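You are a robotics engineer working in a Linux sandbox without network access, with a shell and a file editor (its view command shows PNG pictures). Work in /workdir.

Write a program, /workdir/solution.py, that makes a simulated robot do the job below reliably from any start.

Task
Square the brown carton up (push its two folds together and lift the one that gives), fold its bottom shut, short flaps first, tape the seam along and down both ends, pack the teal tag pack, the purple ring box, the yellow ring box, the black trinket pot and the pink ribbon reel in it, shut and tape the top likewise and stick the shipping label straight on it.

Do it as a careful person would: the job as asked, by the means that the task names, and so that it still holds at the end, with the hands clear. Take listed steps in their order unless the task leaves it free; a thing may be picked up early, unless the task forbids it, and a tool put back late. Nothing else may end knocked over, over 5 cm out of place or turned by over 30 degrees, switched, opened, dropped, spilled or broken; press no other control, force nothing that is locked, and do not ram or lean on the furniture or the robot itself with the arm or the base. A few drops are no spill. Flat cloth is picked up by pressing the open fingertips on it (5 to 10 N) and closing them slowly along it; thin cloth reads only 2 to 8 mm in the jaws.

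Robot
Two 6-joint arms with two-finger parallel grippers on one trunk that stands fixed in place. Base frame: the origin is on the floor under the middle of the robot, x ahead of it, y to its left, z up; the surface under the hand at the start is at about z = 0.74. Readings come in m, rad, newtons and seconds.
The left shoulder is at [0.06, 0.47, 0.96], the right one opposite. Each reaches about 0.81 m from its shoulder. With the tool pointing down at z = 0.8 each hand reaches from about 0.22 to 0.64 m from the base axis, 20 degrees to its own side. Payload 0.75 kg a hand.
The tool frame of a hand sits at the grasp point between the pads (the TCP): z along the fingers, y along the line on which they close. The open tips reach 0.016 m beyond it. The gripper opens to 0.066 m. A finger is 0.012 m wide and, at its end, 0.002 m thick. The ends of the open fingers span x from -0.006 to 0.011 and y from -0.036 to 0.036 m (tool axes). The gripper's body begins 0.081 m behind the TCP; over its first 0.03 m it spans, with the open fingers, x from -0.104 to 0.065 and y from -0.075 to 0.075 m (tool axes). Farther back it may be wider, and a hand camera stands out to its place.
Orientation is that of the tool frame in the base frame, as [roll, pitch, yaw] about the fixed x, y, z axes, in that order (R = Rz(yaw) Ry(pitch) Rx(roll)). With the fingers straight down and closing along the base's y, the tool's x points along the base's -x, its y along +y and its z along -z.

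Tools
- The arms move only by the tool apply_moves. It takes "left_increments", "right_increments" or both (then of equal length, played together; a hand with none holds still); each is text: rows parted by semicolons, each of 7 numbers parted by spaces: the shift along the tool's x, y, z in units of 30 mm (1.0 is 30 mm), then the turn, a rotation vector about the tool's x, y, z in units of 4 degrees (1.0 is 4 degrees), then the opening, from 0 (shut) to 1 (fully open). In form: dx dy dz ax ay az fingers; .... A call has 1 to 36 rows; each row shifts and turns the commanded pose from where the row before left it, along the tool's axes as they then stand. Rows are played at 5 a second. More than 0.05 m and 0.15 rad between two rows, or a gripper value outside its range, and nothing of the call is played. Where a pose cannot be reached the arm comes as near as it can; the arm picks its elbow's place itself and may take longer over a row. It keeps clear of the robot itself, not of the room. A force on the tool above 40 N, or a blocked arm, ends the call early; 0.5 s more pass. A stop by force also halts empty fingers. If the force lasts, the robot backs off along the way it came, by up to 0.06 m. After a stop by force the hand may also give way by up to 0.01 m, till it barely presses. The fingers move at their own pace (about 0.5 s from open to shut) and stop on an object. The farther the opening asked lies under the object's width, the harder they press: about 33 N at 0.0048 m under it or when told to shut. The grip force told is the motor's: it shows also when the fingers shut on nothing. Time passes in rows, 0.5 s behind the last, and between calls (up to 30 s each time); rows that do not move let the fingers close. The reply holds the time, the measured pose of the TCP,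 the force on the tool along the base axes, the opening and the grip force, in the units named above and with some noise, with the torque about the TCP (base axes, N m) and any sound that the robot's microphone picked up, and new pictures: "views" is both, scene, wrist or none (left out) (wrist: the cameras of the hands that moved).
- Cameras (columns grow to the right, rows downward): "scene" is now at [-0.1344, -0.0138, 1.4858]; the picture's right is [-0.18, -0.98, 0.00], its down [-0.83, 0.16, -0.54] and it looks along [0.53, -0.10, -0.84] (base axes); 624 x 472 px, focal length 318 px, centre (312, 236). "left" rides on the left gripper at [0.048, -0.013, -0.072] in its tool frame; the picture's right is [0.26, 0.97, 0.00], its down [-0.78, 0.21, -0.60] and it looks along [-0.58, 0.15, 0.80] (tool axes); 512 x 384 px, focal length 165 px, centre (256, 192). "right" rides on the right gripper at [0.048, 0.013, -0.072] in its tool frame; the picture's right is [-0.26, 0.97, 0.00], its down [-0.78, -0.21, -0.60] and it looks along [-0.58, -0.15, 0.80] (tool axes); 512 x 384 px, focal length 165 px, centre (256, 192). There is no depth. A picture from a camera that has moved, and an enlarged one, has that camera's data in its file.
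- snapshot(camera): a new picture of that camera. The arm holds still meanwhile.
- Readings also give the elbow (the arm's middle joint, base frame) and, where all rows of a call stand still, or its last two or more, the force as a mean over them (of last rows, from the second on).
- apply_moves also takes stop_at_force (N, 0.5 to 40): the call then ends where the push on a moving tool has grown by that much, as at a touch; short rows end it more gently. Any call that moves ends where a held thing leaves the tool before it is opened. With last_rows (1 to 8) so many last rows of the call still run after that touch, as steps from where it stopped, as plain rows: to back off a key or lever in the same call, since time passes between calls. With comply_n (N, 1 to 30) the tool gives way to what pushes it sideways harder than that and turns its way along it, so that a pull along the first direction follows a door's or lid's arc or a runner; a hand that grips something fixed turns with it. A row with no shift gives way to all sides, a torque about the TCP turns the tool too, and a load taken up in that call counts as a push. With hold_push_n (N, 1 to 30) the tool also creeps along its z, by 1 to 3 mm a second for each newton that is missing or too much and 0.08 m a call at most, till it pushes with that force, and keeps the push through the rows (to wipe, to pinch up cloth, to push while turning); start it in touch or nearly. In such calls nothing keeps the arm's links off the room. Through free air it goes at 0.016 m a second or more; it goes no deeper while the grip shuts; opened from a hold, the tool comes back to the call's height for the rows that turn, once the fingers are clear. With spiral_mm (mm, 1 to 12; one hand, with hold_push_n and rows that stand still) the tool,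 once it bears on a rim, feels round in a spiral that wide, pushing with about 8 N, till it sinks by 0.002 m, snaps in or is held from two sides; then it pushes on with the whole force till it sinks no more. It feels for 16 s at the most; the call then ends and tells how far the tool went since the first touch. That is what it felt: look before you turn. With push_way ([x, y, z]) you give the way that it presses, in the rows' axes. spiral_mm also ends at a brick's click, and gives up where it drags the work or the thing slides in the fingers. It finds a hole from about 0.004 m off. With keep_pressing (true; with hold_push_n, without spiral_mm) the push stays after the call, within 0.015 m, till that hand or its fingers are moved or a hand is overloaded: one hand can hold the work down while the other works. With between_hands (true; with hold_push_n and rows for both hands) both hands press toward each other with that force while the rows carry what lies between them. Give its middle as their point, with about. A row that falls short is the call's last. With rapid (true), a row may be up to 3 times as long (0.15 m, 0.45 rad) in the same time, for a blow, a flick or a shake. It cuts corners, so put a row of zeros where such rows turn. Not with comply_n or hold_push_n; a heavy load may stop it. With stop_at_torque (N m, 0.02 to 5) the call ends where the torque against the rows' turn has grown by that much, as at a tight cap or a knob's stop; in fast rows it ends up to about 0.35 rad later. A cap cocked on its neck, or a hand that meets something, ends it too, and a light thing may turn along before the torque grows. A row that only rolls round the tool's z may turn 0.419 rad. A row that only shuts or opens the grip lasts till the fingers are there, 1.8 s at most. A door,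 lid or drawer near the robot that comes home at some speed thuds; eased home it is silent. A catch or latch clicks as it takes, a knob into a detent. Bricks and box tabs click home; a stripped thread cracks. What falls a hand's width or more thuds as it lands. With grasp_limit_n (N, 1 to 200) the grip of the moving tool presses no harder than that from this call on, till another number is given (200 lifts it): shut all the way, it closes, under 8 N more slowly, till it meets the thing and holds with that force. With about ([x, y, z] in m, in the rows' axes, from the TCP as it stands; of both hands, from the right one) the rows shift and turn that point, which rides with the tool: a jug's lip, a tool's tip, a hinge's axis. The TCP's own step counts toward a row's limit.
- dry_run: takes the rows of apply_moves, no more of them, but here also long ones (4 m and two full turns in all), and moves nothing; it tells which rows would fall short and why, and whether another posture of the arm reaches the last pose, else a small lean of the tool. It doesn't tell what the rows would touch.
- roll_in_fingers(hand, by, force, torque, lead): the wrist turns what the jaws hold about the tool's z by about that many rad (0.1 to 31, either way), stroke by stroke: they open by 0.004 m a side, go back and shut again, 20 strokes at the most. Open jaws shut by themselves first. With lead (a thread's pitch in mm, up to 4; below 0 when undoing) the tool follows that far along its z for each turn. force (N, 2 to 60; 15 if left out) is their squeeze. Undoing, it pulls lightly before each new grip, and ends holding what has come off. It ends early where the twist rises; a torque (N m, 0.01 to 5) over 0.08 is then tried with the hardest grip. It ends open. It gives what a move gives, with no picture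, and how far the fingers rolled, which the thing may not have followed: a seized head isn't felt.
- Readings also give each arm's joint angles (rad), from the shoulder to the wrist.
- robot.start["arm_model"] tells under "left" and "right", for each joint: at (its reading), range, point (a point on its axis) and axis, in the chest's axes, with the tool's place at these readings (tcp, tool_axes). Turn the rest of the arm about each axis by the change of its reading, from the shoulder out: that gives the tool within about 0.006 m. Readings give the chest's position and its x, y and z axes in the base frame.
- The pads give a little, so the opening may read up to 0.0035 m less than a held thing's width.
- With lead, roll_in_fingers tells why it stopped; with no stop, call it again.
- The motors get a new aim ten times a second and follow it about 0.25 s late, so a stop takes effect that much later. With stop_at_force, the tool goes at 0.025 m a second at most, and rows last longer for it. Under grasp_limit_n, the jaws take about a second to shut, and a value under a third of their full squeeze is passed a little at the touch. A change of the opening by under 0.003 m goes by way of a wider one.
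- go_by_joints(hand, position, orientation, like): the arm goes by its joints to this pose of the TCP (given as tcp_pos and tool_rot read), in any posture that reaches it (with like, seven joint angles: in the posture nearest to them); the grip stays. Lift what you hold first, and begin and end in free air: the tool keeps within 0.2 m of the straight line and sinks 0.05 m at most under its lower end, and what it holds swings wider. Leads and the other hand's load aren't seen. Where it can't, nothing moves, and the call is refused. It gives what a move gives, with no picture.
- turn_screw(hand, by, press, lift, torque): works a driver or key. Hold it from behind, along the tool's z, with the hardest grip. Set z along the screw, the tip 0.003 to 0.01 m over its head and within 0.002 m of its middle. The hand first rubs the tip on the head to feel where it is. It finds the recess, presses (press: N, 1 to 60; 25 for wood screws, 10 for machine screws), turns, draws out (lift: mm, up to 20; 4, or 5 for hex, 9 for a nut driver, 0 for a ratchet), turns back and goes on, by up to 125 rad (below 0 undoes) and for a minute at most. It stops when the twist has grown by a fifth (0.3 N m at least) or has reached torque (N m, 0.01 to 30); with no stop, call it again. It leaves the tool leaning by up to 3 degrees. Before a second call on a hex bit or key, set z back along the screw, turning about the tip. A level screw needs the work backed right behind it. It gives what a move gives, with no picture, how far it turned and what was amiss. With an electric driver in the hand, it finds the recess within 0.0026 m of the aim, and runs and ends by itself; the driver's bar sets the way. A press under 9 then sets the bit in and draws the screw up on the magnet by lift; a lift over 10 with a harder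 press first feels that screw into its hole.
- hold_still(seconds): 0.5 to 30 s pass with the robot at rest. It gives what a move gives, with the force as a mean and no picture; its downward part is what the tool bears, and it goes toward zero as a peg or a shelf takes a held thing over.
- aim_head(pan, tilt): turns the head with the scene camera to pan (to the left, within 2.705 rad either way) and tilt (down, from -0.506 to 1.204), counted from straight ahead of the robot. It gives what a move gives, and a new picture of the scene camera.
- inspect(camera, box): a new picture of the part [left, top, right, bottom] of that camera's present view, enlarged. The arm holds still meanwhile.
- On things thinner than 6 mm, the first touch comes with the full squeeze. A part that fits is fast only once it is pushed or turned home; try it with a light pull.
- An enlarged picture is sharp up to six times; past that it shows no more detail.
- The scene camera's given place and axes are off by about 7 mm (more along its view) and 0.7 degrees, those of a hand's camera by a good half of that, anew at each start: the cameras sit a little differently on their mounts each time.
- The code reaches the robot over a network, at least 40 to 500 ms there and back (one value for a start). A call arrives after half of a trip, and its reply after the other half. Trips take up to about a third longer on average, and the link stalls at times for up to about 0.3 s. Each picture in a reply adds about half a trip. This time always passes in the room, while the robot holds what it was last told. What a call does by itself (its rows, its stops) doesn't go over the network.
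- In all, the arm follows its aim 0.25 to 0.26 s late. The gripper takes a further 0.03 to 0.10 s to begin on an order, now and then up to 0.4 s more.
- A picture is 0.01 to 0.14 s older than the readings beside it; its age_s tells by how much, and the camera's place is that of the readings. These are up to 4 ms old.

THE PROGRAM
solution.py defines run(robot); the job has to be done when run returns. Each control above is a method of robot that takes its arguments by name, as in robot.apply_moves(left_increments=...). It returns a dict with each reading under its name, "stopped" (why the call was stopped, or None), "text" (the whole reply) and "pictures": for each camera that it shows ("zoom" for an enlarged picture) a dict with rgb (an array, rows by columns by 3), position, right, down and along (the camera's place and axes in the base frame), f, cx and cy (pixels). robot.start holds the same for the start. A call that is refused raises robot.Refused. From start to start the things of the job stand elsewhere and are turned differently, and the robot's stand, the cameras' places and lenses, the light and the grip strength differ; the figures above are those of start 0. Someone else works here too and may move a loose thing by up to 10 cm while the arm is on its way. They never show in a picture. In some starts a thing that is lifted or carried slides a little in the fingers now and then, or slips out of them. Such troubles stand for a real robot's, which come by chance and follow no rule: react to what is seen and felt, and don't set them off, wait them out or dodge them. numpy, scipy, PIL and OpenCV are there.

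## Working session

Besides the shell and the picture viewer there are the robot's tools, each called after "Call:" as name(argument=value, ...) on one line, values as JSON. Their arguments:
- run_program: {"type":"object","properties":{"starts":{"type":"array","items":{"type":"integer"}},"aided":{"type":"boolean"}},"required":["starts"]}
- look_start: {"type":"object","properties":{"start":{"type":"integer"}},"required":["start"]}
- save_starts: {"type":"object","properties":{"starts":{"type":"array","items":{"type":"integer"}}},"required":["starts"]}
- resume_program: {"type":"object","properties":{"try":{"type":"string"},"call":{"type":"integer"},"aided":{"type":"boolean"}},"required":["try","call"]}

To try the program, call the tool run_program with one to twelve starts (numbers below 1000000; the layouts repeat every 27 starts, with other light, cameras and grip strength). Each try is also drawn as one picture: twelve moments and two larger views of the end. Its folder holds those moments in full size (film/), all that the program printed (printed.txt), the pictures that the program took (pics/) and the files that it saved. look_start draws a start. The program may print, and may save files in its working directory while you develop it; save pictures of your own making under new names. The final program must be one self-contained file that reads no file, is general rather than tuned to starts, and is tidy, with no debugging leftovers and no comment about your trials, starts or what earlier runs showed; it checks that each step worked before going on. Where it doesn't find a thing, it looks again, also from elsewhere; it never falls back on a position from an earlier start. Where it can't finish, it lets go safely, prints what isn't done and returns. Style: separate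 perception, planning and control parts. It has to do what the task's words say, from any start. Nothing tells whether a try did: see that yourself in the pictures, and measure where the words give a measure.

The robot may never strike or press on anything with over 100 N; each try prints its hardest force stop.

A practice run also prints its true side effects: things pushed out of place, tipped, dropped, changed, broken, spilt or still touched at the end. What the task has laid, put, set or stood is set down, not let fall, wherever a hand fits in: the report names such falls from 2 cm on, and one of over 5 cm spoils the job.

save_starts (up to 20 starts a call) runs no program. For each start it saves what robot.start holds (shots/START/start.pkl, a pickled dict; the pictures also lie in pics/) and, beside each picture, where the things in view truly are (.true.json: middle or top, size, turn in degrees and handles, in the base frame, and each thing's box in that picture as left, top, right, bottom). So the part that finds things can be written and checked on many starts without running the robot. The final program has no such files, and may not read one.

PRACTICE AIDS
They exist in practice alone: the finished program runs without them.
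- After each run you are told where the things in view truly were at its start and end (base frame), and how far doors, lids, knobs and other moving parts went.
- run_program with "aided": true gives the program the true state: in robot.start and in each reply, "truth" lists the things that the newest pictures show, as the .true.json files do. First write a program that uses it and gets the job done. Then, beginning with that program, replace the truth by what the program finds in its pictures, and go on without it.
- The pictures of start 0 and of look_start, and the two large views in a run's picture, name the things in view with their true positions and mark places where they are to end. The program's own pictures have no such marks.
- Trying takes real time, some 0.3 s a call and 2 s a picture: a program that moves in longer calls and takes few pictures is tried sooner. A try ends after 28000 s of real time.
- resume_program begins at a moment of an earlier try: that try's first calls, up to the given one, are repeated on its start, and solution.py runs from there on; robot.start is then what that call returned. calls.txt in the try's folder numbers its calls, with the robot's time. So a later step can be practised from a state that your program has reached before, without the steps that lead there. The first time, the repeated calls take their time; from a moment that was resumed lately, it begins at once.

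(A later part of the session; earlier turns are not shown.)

View /workdir/runs/099_start86/film.png

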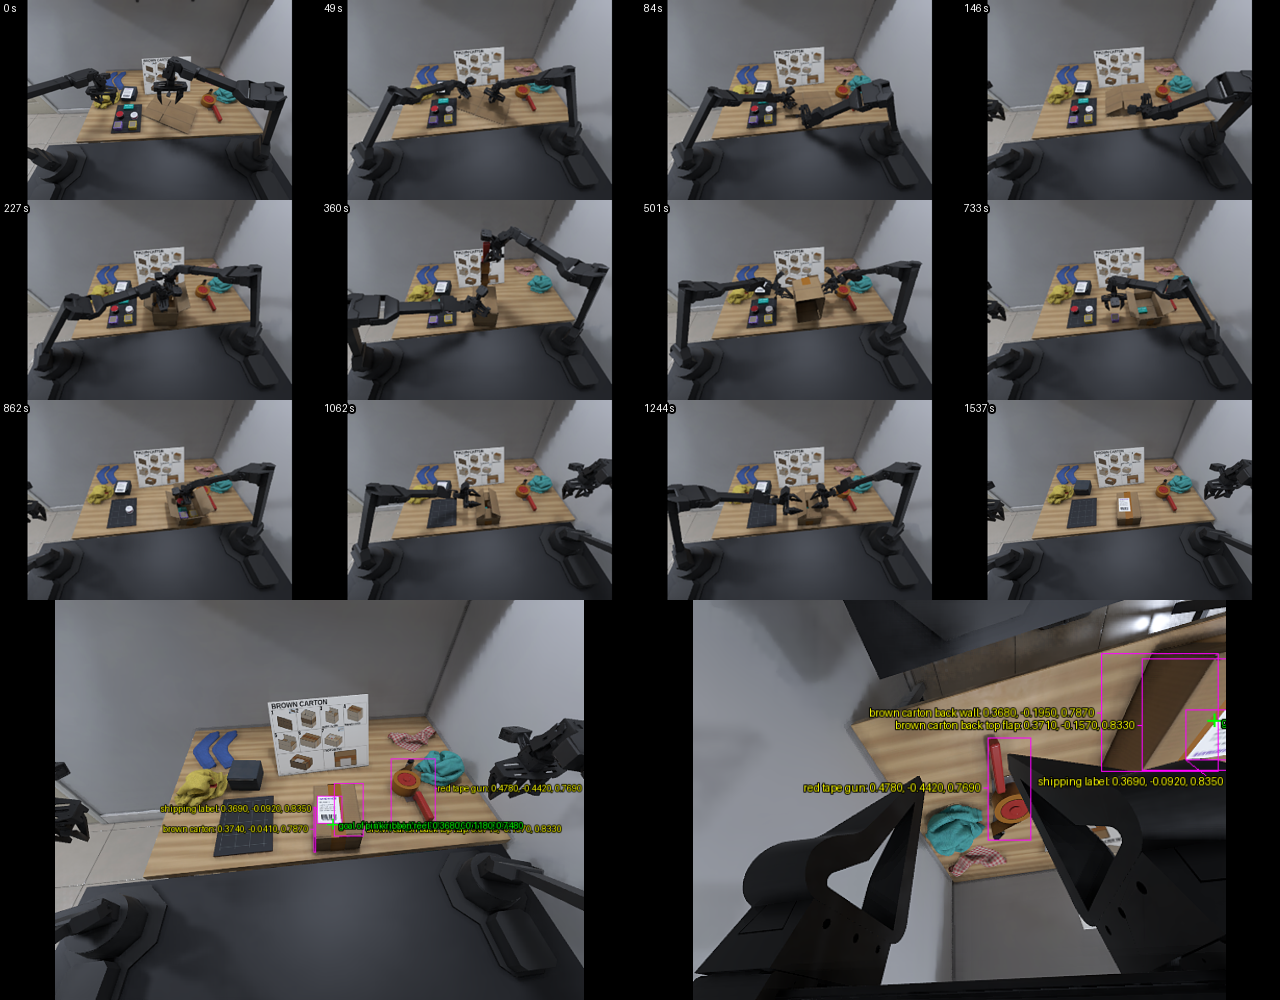

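```bash
cd /workdir && ls runs/099_start86/film; ls runs/099_start86/pics | wc -l; ls runs/099_start86/pics | grep png | tail -12; cat mont.py
```

```text
00_0s.png
01_49s.png
02_84s.png
03_146s.png
04_227s.png
05_360s.png
06_501s.png
07_733s.png
08_862s.png
09_1062s.png
10_1244s.png
11_1537s.png
378
756_zoom.png
757_zoom.png
758_zoom.png
759_zoom.png
760_zoom.png
765_zoom.png
770_zoom.png
774_zoom.png
817_zoom.png
818_zoom.png
819_zoom.png
820_zoom.png
#!/usr/bin/env python3
"""mont.py out cols scale files..."""
import sys
from PIL import Image, ImageDraw
def mont(out, cols, scale, files):
    ims=[Image.open(f).convert('RGB') for f in files]
    ims=[i.resize((int(i.width*scale),int(i.height*scale)),Image.LANCZOS) for i in ims]
    w=max(i.width for i in ims);h=max(i.height for i in ims)
    rows=(len(ims)+cols-1)//cols
    M=Image.new('RGB',(w*cols,h*rows))
    d=ImageDraw.Draw(M)
    for k,i in enumerate(ims):
        M.paste(i,((k%cols)*w,(k//cols)*h))
        n=files[k].split('/')
        lab=(n[-3][-10:]+'/' if len(n)>2 else '')+n[-1][:-4]
        d.rectangle([(k%cols)*w,(k//cols)*h,(k%cols)*w+6*len(lab)+4,(k//cols)*h+12],fill=(0,0,0))
        d.text(((k%cols)*w+2,(k//cols)*h),lab,fill=(255,255,0))
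    M.save(out)
if __name__=='__main__':
    mont(sys.argv[1],int(sys.argv[2]),float(sys.argv[3]),sys.argv[4:])
```

```bash
cd /workdir && sed -n 1,420p src/p_job.py
```

```text
# ======================================================================================
# The job
# ======================================================================================

def both(pose, hands=HANDS):
    return {hand: pose(hand) for hand in hands}


class Job:
    """Each step looks at the work and says whether it is done; if not, it takes the next action toward that."""

    def __init__(self, robot):
        self.driver = Driver(robot)
        self.eyes = Eyes(self.driver)
        self.carton = Carton('lying', 0.42, -0.12, rad(-90), 2)
        self.goods = {}  # by name, the frames of those that are not yet packed
        self.board = self.label = self.gun = self.places = None
        self.gun_aside = np.zeros(3)  # how far the tape gun has been laid out of the way
        self.gun_stowed = True  # False from going for the tape gun until it's laid back
        self.roller = None  # while the tape gun is held
        self.held = None  # while a good is held: the hand, the good and the grip that it was taken with
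        self.doubted = None  # where the last look before a grip did not show the good
        self.creased = False  # whether the upper short flaps have been folded far in
        self.peeled = False  # whether the left hand holds the label
        self.pressed = False  # whether the label has been pressed down

    def steps(self):
        packing = [('pack the ' + good.name, lambda good=good: self.pack(good), 8) for good in GOODS]
        return [('calibrate the cameras', self.calibrate, 3), ('find the things', self.survey, 2),
                ('square the carton up', self.square_up, 12), ('shut and tape the bottom', self.seal, 18),
                ('turn the carton over', self.turn_over, 10), ('open the top', self.open_top, 7), *packing,
                ('shut and tape the top', self.seal, 18), ('stick the label on', self.stick_label, 5),
                ('put the tape gun back', self.stow_gun, 4)]

    @property
    def closing(self):
        return self.places.closing[self.carton.stance]

    def persist(self, step, rounds):
        for _ in range(rounds):
            try:
                self.mark()  # DEV
                if step():
                    return True
            except Trouble as trouble:
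                print('Trying again, as %s.' % trouble)
                if not self.withdraw():
                    break
        return False

    # ---- Getting out of the way, and looking ----

    def park(self, hands=HANDS):
        self.driver.glide(both(lambda hand: PARKED * MIRROR[hand], hands))

    def clear_off(self, hands=HANDS):
        """Draw the hands back along their fingers, lift them over the work and park them."""
        def way(hand):
            arm = self.driver.arms[hand]
            if np.abs(arm.posture - PARKED * MIRROR[hand]).max() < 0.1:
                return [arm.posture]
            back = arm.model.carried(arm.posture, -0.05 * arm.aim.R[:, 2])
            return [back, arm.model.carried(back, max(0, 1.02 - arm.model.tool(back).p[2]) * Z), PARKED * MIRROR[hand]]

        self.driver.glide(both(way, hands))

    def withdraw(self):
        """Put back what is held, let go of the carton and park. Says whether that was done."""
        for _ in range(3):
            try:
                if self.roller:
                    self.put_gun_back()
                if self.held:
                    self.put_good_back()
                for hand, arm in self.driver.arms.items():
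                    if arm.opening < 0.03 and not (hand == 'left' and self.peeled):
                        self.driver.grip(hand, min(OPEN, max(0.035, arm.width + 0.012)))
                self.clear_off()
                return True
            except Trouble as trouble:
                print('Withdrawing again, as %s.' % trouble)
        return False

    def views(self, point, radius, hands=HANDS):
        """Pictures of a place: as things stand, then with the free hands out of the way, then from those hands."""
        yield self.eyes.zoom(point, radius)
        if hands:
            self.clear_off(hands)
        yield self.eyes.zoom(point, radius + 0.05)
        for hand in hands:
            self.driver.glide({hand: SURVEY[2 if SIDE[hand] * point[1] < 0.3 else 0] * MIRROR[hand]})
            picture = self.eyes.look(hand)
            self.park([hand])
            yield picture

    def see(self, thing, centre, reach, hands=HANDS):
        floor = self.floor if isinstance(thing, Good) else lambda point: centre[2]
        for picture in self.views(centre + thing.height * Z, reach + 0.06, hands):
            frame, quality = thing.find(picture, centre, reach, floor)
            if quality > thing.sure_fit:
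                return frame
        raise Trouble('the %s is not to be seen' % thing.name)

    def floor(self, point):
        on_board = self.board is None or np.all(np.abs(self.board.local(point)[:2]) < BOARD_HALF[:2])
        return TABLE + BOARD_HEIGHT * on_board

    def see_carton(self, *others, free=HANDS):
        """Look for the carton as it is expected, then farther around and also as the others."""
        expected = self.carton
        found, quality = find_carton(self.eyes.zoom(expected.mouth.p, 0.2), [expected], 0.03, rad(10))
        if quality < 0.52 or not found.is_at(expected.place, 0.025, 12):
            for picture in self.views(expected.walls.p, 0.3, free):
                found, quality = find_carton(picture, [expected, *others], 0.16, rad(45))
                if quality > 0.4:
                    found, quality = max((found, quality), find_carton(self.eyes.zoom(found.mouth.p, 0.2), [found], 0.01, 0.05),
                                         key=lambda result: result[1])
                if quality > 0.45:
                    break
            else:
                raise Trouble('the carton is not to be seen')
        self.carton = found
        self.told(found, quality)  # DEV
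        return found

    def confirm_carton(self):
        """With the hands about to touch the carton, make sure that it's still where it was seen."""
        now = carton_now(self.eyes.zoom(self.carton.mouth.p, 0.27), self.carton)
        if not now.is_at(self.carton.place, 0.012, 5):
            self.carton = now
            raise Trouble('the carton is no longer where it was seen')

    def calibrate(self):
        self.eyes.aim_head(-0.12, 0.88)
        shots = []
        for posture in SURVEY:
            self.driver.glide(both(lambda hand: posture * MIRROR[hand]))
            self.driver.call('hold_still', seconds=0.5)
            shots += [self.eyes.raw(hand) for hand in HANDS]
        self.park()
        for point, radius in (((0.7, -0.1, 0.87), 0.17), ((0.47, 0.17, 0.77), 0.17), ((0.45, -0.3, 0.76), 0.22)):
            shots.append(self.eyes.raw('scene', self.eyes.box_around(vec(*point), radius)))
        return self.eyes.learn(shots) < 0.012

    def survey(self):
        self.goods = {good.name: self.see(good, vec(0.42, 0.16, TABLE), 0.18) for good in GOODS}
        middle = np.mean([frame.p for frame in self.goods.values()], 0)
        for picture in self.views(middle, 0.2):
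            board, quality = fit_rigid(Edges(picture), BOARD, level(*middle[:2], 0), 0.05, math.pi / 2)
            if quality > 0.45:
                self.board, self.places = board, Places(board)
                self.label = self.see(LABEL, vec(0.62, 0.15, TABLE + FEEDER_HEIGHT), 0.16)
                self.gun = self.see(GUN, vec(0.5, -0.5, TABLE), 0.2)
                return True
        raise Trouble('the board is not to be seen')

    # ---- Squaring the carton up ----

    def square_up(self):
        if not self.stow_gun():
            return False
        other = Carton('upended', *self.places.shearing.p[:2], 0, 35) if self.carton.stance == 'lying' else \
            Carton('lying', 0, 0, 0, 30).at(self.places.flat)
        carton = self.see_carton(other)
        if carton.stance == 'upended':
            if abs(carton.shear - 90) < 7:
                return True
            self.pinch()
            self.shear()
        elif carton.shear > 23 and carton.is_at(self.places.flat.shifted(0.04 * X), 0.06, 20):
            self.stand_up()
            self.see_carton(free=[])
            self.pinch(['left'])
            self.shear()
        elif carton.shear > 9 and carton.is_at(self.places.flat, 0.05, 20):
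            self.squeeze()
        elif self.places.gun_shift(self.gun).any() and not self.gun_aside.any():
            self.take_gun()
            self.put_gun_back(self.places.gun_shift(self.gun))
        elif not self.places.is_laid_out(carton.place) or set(self.drag_holds()) - set(self.eyes.calibration.touches):
            self.drag()
        elif carton.far > -12:
            self.bend_flap()
        else:
            self.lift_fold()
        return False

    def drag_holds(self):
        return drag_holds(self.carton.place, self.places.flat, self.surroundings())

    def drag(self):
        """Slide the flat carton to the work place under the finger tips; their height on it refines the calibration."""
        d, start, goal = self.driver, self.carton.place, self.places.flat
        holds = self.drag_holds()
        spots = {hand: drag_spot(x) for hand, (x, _) in holds.items()}
        if 'right' not in holds:
            raise Trouble('the carton is out of reach')
        if 'left' not in holds:
            goal = start.shifted(goal.at(drag_spot(-0.06)) - start.at(drag_spot(-0.06)))
        raised = both(lambda hand: 0.0)

        def tips(sheet, up=0.0):
            return both(lambda hand: drag_pose(sheet, hand, *holds[hand], up + raised[hand]), holds)

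        d.glide({hand: [tips(start, 0.12)[hand], tips(start, 0.04)[hand]] for hand in holds}, opening=SHUT)
        self.confirm_carton()
        ways = both(lambda hand: np.linalg.norm(goal.at(spots[hand]) - start.at(spots[hand])) + 0.005, holds)
        press = both(lambda hand: -(4 + 7.5 * ways[hand] / max(ways.values())) * Z, holds)
        d.go(tips(start, 0.012), speed=0.08)
        d.move(tips(start), speed=0.05)
        raised['right'] = np.clip((d.right.pose.p - d.right.aim.p)[2], 0, 0.004)  # so near its shoulder, the arm is stiff
        d.move(tips(start), push=press)
        ends = both(lambda hand: goal.at(start.local(d.arms[hand].pose.p)), holds)
        aims = tips(goal)
        for _ in range(3):
            d.move(aims, push=press, speed=0.05, rest=1)
            print('  short', [((ends[h] - d.arms[h].pose.p) * 1000).round() for h in holds])  # DEV
            aims = both(lambda hand: aims[hand].shifted((ends[hand] - d.arms[hand].pose.p) * (1, 1, 0)), holds)
        d.move(tips(goal), push=press, speed=0.05, rest=1)
        self.show('dragged', holds)  # DEV
        touches = both(lambda hand: (d.arms[hand].read_joints, lowest_spot(d.arms[hand].pose.R), goal.at(spots[hand])[2]), holds)
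        print('  touch', {h: round(1000 * (d.arms[h].pose.at(t[1])[2] - t[2]), 1) for h, t in touches.items()}, holds)  # DEV
        d.go(tips(goal, 0.05))
        self.carton = self.carton.at(goal)
        if self.carton.shear <= 9:
            self.eyes.calibration.touches.update(touches)
            self.eyes.refit()

    def slip_under_flap(self, sheet):
        """Feel with the right hand's lower finger for the gap between the two layers of flaps."""
        d = self.driver
        for up in (0, 0.0015, -0.0015, 0.003):
            for radius in (0.085, 0.08):
                d.go({'right': flap_scoop(sheet, radius, up=up)}, speed=0.04, rest=1)
            d.move({'right': flap_scoop(sheet, 0.064, up=up)}, speed=0.025, rest=1)
            self.show('under %s' % up, ['right'])  # DEV
            if (d.right.aim.p - d.right.pose.p) @ sheet.R[:, 1] < 0.007:
                return
        raise Trouble('the finger does not get under the flap')

    def bend_flap(self):
        """Bend the upper left flap up, so that the one under it can be held down."""
        d, sheet = self.driver, self.carton.place
        (x, y, lean), _ = roomiest('left', WALL_PINS, self.surroundings(), 0.04, lambda *pin: [wall_pin(sheet, *pin, up) for up in (0.04, 0)])
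        flap = sheet.shifted((x + 0.025) / 2 * sheet.R[:, 0])
        print('  pin', x, lean, _)  # DEV
        d.glide({'left': wall_pin(sheet, -0.09, y, lean, 0.13), 'right': flap_scoop(flap, 0.09, up=0.1, x=0.05)}, opening={'left': 0.04, 'right': OPEN})
        d.go({'left': wall_pin(sheet, x, y, lean, 0.04), 'right': flap_scoop(flap, 0.09, up=0.054)})
        self.confirm_carton()
        d.go({'left': wall_pin(sheet, x, y, lean, 0.016), 'right': flap_scoop(flap, 0.09, up=0.014)}, speed=0.08)
        d.move({'left': wall_pin(sheet, x, y, lean)}, speed=0.05)
        d.move({'left': wall_pin(sheet, x, y, lean)}, push={'left': -14 * Z})
        self.slip_under_flap(flap)
        d.move({'right': [flap_scoop(flap, 0.06, angle) for angle in (8, 25, 45, 60)]}, speed=0.05, rest=5)
        d.move({'right': [flap_scoop(flap, 0.06, 45), flap_scoop(flap, 0.065, 25), flap_scoop(flap, 0.095, 10)]}, speed=0.05)
        d.go({'left': wall_pin(sheet, x - 0.015, y, lean, 0.11), 'right': flap_scoop(flap, 0.095, up=0.06, x=0.04)})
        self.park(['right'])
        self.carton = self.carton.but(far=-20)

    def lift_fold(self):
        """Hold the lower layer down and lift the right fold, which gives, out of the dead flat."""
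        d, sheet = self.driver, self.carton.place
        pinned = sheet.shifted(0.012 * self.places.stretch * Y)
        d.glide({'left': [flap_pin(pinned, -0.135, 0.12), flap_pin(pinned, -0.135, 0.05)],
                 'right': [fold_scoop(sheet, 0.16, up=0.12), fold_scoop(sheet, 0.162, up=0.05)]},
                opening={'left': SHUT, 'right': OPEN})
        self.confirm_carton()
        d.go({'left': flap_pin(pinned, -0.135, 0.012), 'right': fold_scoop(sheet, 0.162, up=0.012)}, speed=0.06)
        d.go({'left': flap_pin(pinned, -0.128, 0.004), 'right': fold_scoop(sheet, 0.162, up=0.004)}, speed=0.04)
        d.move({'left': [flap_pin(pinned, -0.11, 0.004), flap_pin(pinned, -0.11, 0)]}, speed=0.04)
        d.move({'left': flap_pin(pinned, -0.11, 0)}, push={'left': -16 * Z})
        d.go({'right': fold_scoop(sheet, 0.16)}, speed=0.03, rest=1)
        d.move({'right': fold_scoop(sheet, 0.145)}, speed=0.04)
        self.show('under', ['right'])  # DEV
        arc = ((0.145, 5), (0.143, 10), (0.139, 20), (0.136, 35), (0.136, 50))
        d.move({'right': [fold_scoop(sheet, *spot) for spot in arc]}, speed=0.05)
        self.show('lifted')  # DEV
        d.move({'right': [fold_scoop(sheet, 0.136, angle) for angle in (35, 20)]}, speed=0.05)
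        d.move({'right': [fold_scoop(sheet, 0.14, 8), fold_scoop(sheet, 0.17, up=0.027, lean=35)]}, speed=0.06)
        d.go({'left': [flap_pin(pinned, -0.14, 0.012), flap_pin(pinned, -0.14, 0.1)], 'right': fold_scoop(sheet, 0.19, up=0.09, lean=10)})
        self.carton = self.carton.but(shear=16)

    def squeeze(self):
        """Push the two folds together until the carton is square, and let it spring back."""
        d, sheet, rest = self.driver, self.carton.place.shifted(-0.018 * self.places.stretch * X), self.carton.shear
        pushes = {'left': left_fold_push, 'right': right_fold_push}

        def push(hand, shear):
            return pushes[hand](sheet.shifted(np.interp(shear, (30, 60), (0, 1)) * self.places.slide), shear)

        d.glide({'left': [left_fold_push(sheet, rest, 0.013, 0.12), left_fold_push(sheet, rest, 0.013, 0.05)],
                 'right': [right_fold_push(sheet, rest, 0.015).shifted(up * Z) for up in (0.09, 0.05)]}, opening={'left': SHUT, 'right': 0.044})
        self.confirm_carton()
        d.go({'left': left_fold_push(sheet, rest, 0.01, 0.001), 'right': right_fold_push(sheet, rest, 0.012)}, speed=0.05)
        for force, shears in ((3, [rest]), (5, [rest + 5, 30, 45]), (2, [60, 75, 84] + [84] * 8 + [75, 60, 45]), (0, [30])):
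            d.move(both(lambda hand: [push(hand, shear) for shear in shears]),
                   speed=0.06, push=both(lambda hand: SIDE[hand] * force * sheet.R[:, 0]))
        aside = right_fold_push(sheet, 30, 0.02)
        d.go({'left': [left_fold_push(sheet, 30, 0.01, 0.008), left_fold_push(sheet, 30, 0.015, 0.15)], 'right': [aside, aside.shifted(0.08 * Z)]})
        self.carton = self.carton.but(shear=31)

    def stand_up(self):
        """Take the lying carton by its upper long flap and stand it on its top flaps. The hand keeps its hold."""
        d, carton = self.driver, self.carton
        grip = flap_grip(carton, 'right', 0, 33).shifted(0.002 * Z)
        before = grip.shifted(0.004 * Z - 0.037 * carton.place.R[:, 1])
        d.glide({'left': PARKED * MIRROR['left'], 'right': before.shifted(0.07 * Z)}, opening=0.05)
        self.confirm_carton()
        d.go({'right': before})
        d.go({'right': grip}, speed=0.05)
        spot = carton.mouth.local(grip.p)
        d.move({'right': [(Pose(tipped(carton, tilt).at(spot), grip.R), opening)
                          for tilt, opening in ((4, 0.03), (9, 0.016), (14, 0.007), (16, SHUT))]}, speed=0.08, rest=2)
        self.check_pinch(['right'])
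        held = carton.mouth.inv() @ flap_grip(carton, 'right', 3)
        path = [mouth @ held for mouth in raising(carton, self.places.shearing)]
        d.move({'right': path}, speed=0.1, rest=3)
        self.show('hanging', ['right'])  # DEV
        d.move({'right': path[-1].shifted(-0.04 * Z)}, speed=0.05)
        self.carton = Carton('upended', 0, 0, 0, carton.shear + 4, far=carton.far).at(self.places.shearing)
        d.move({'right': path[-1].shifted(-0.007 * Z)}, speed=0.05)

    def pinch(self, hands=HANDS):
        """Take hold of the standing carton's long flaps."""
        d, carton = self.driver, self.carton
        rests = both(lambda hand: -getattr(carton, hand))

        def way(hand, lean):
            grip = flap_grip(carton, hand, rests[hand] + 4, lean)
            out = carton.mouth.R @ vec(0, SIDE[hand] * sin(rests[hand]), cos(rests[hand]))
            return [grip.shifted(0.06 * out + 0.04 * Z + 0.04 * SIDE[hand] * Y), grip.shifted(0.055 * out), grip.shifted(0.04 * out), grip]

        def least_lean(hand):
            leans = max(28, rests[hand] + 3) + vec(0, 8, 16, 24)
            return next((lean for lean in leans if ARMS[hand].reaches(way(hand, lean))), leans[-1])

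        leans = both(least_lean)
        ways = both(lambda hand: way(hand, leans[hand]), hands)
        d.glide({hand: poses[:2] for hand, poses in ways.items()}, opening=0.05)
        self.confirm_carton()
        d.go({hand: poses[2] for hand, poses in ways.items()})
        d.go({hand: poses[3] for hand, poses in ways.items()}, speed=0.06)

        def closing(hand):
            splays = np.interp((0.4, 0.68, 0.92, 1), (0, 1), (rests[hand], leans[hand] - 3))
            if hand not in hands:
                return [flap_grip(carton, hand, splay) for splay in splays]
            return [(flap_grip(carton, hand, splay, leans[hand]), opening) for splay, opening in zip(splays, (0.03, 0.015, 0.006, SHUT))]

        d.move(both(closing), rest=2)
        self.check_pinch(HANDS)
        self.carton = carton.but(left=3 - leans['left'], right=3 - leans['right'])

    def check_pinch(self, hands):
        print('  pinch', [round(self.driver.arms[hand].width * 1000, 1) for hand in hands])  # DEV
        if not all(0.0008 < self.driver.arms[hand].width < 0.012 for hand in hands):
            raise Trouble('a flap is not in the fingers')

    def shape(self, *stages, up=0.004, **options):
        """With both long flaps pinched, take the carton through the given stages, a little off the table."""
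        self.driver.move(both(lambda hand: [flap_grip(stage, hand, -getattr(stage, hand)).shifted(up * Z) for stage in stages]), **options)
        self.carton = stages[-1]

    def shear(self):
        """Shear the pinched carton well past square, as it springs back, and bring it to the closing place."""
        carton = self.carton.but(left=-25 - 8 * self.places.stretch, right=-25).at(self.places.shearing)
        peak = 152 if carton.shear < 90 else 70
        self.shape(*(carton.but(shear=shear) for shear in np.linspace(carton.shear, peak, 8)), speed=0.05, rest=24)
        self.shape(*(carton.but(shear=shear) for shear in np.linspace(peak, 90, 5)), speed=0.05)
        self.splay(self.closing)

    def splay(self, place, left=72, right=102):
        """Bend the pinched long flaps outward, so that they stay out of the way, and leave the carton at the place."""
        start, up = self.carton, 0.09 if self.carton.stance == 'upright' else 0.004
        self.shape(start, up=up, speed=0.08)
        self.shape(start.at(self.closing), up=up, speed=0.06)
        self.shape(*(self.carton.but(left=start.left - share * (left + start.left), right=start.right - share * (right + start.right))
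                     for share in np.linspace(0.2, 1, 5)), up=up, rest=12)
        eased = self.carton.but(left=-0.53 * left - 2, right=-0.53 * right - 4)
        self.shape(eased.but(left=(eased.left - left) / 2, right=(eased.right - right) / 2), eased, up=up)
        self.set_down(place, min(up, 0.03))

    def set_down(self, place, up):
        """Carry the pinched carton to the place and let go."""
        d, carton = self.driver, self.carton.at(place)
        self.shape(carton, up=up, speed=0.1)
        self.shape(carton, up=0.001, speed=0.06)
        d.move(both(lambda hand: (d.arms[hand].aim, 0.04)), rest=2)
        d.go(both(lambda hand: d.arms[hand].aim.backed(0.06)))
        self.clear_off()

    # ---- Shutting and taping ----

    def seal(self):
        carton = self.see_carton()
        folded, placed = min(carton.left, carton.right), carton.is_at(self.closing, 0.025, 8)
        if folded > 70 and placed and self.is_taped():
            return True
        if not self.stow_gun():
            return False
        if folded > 10 and not (placed and gun_room(carton.mouth) > 0.08):
            self.carry(carton, 0 * Z, -10, 60, 0.02)
        elif folded > 70:
            self.driver.glide({'left': straddle(carton.mouth, 0.07)}, opening=OPEN)
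            self.confirm_carton()
            self.bear_down(straddle(carton.mouth, 0))
            self.tape()
        elif max(carton.left, carton.right) > 20:
            self.fold()
            self.tape()
        elif carton.left > -15 or carton.right > -35:
            self.pinch()
            self.splay(self.closing)
        elif not placed:
            self.pinch()
            self.set_down(self.closing, 0.006)
        elif carton.near < 52 or not self.creased:
            self.crease_short_flaps()
        else:
            self.fold()
```

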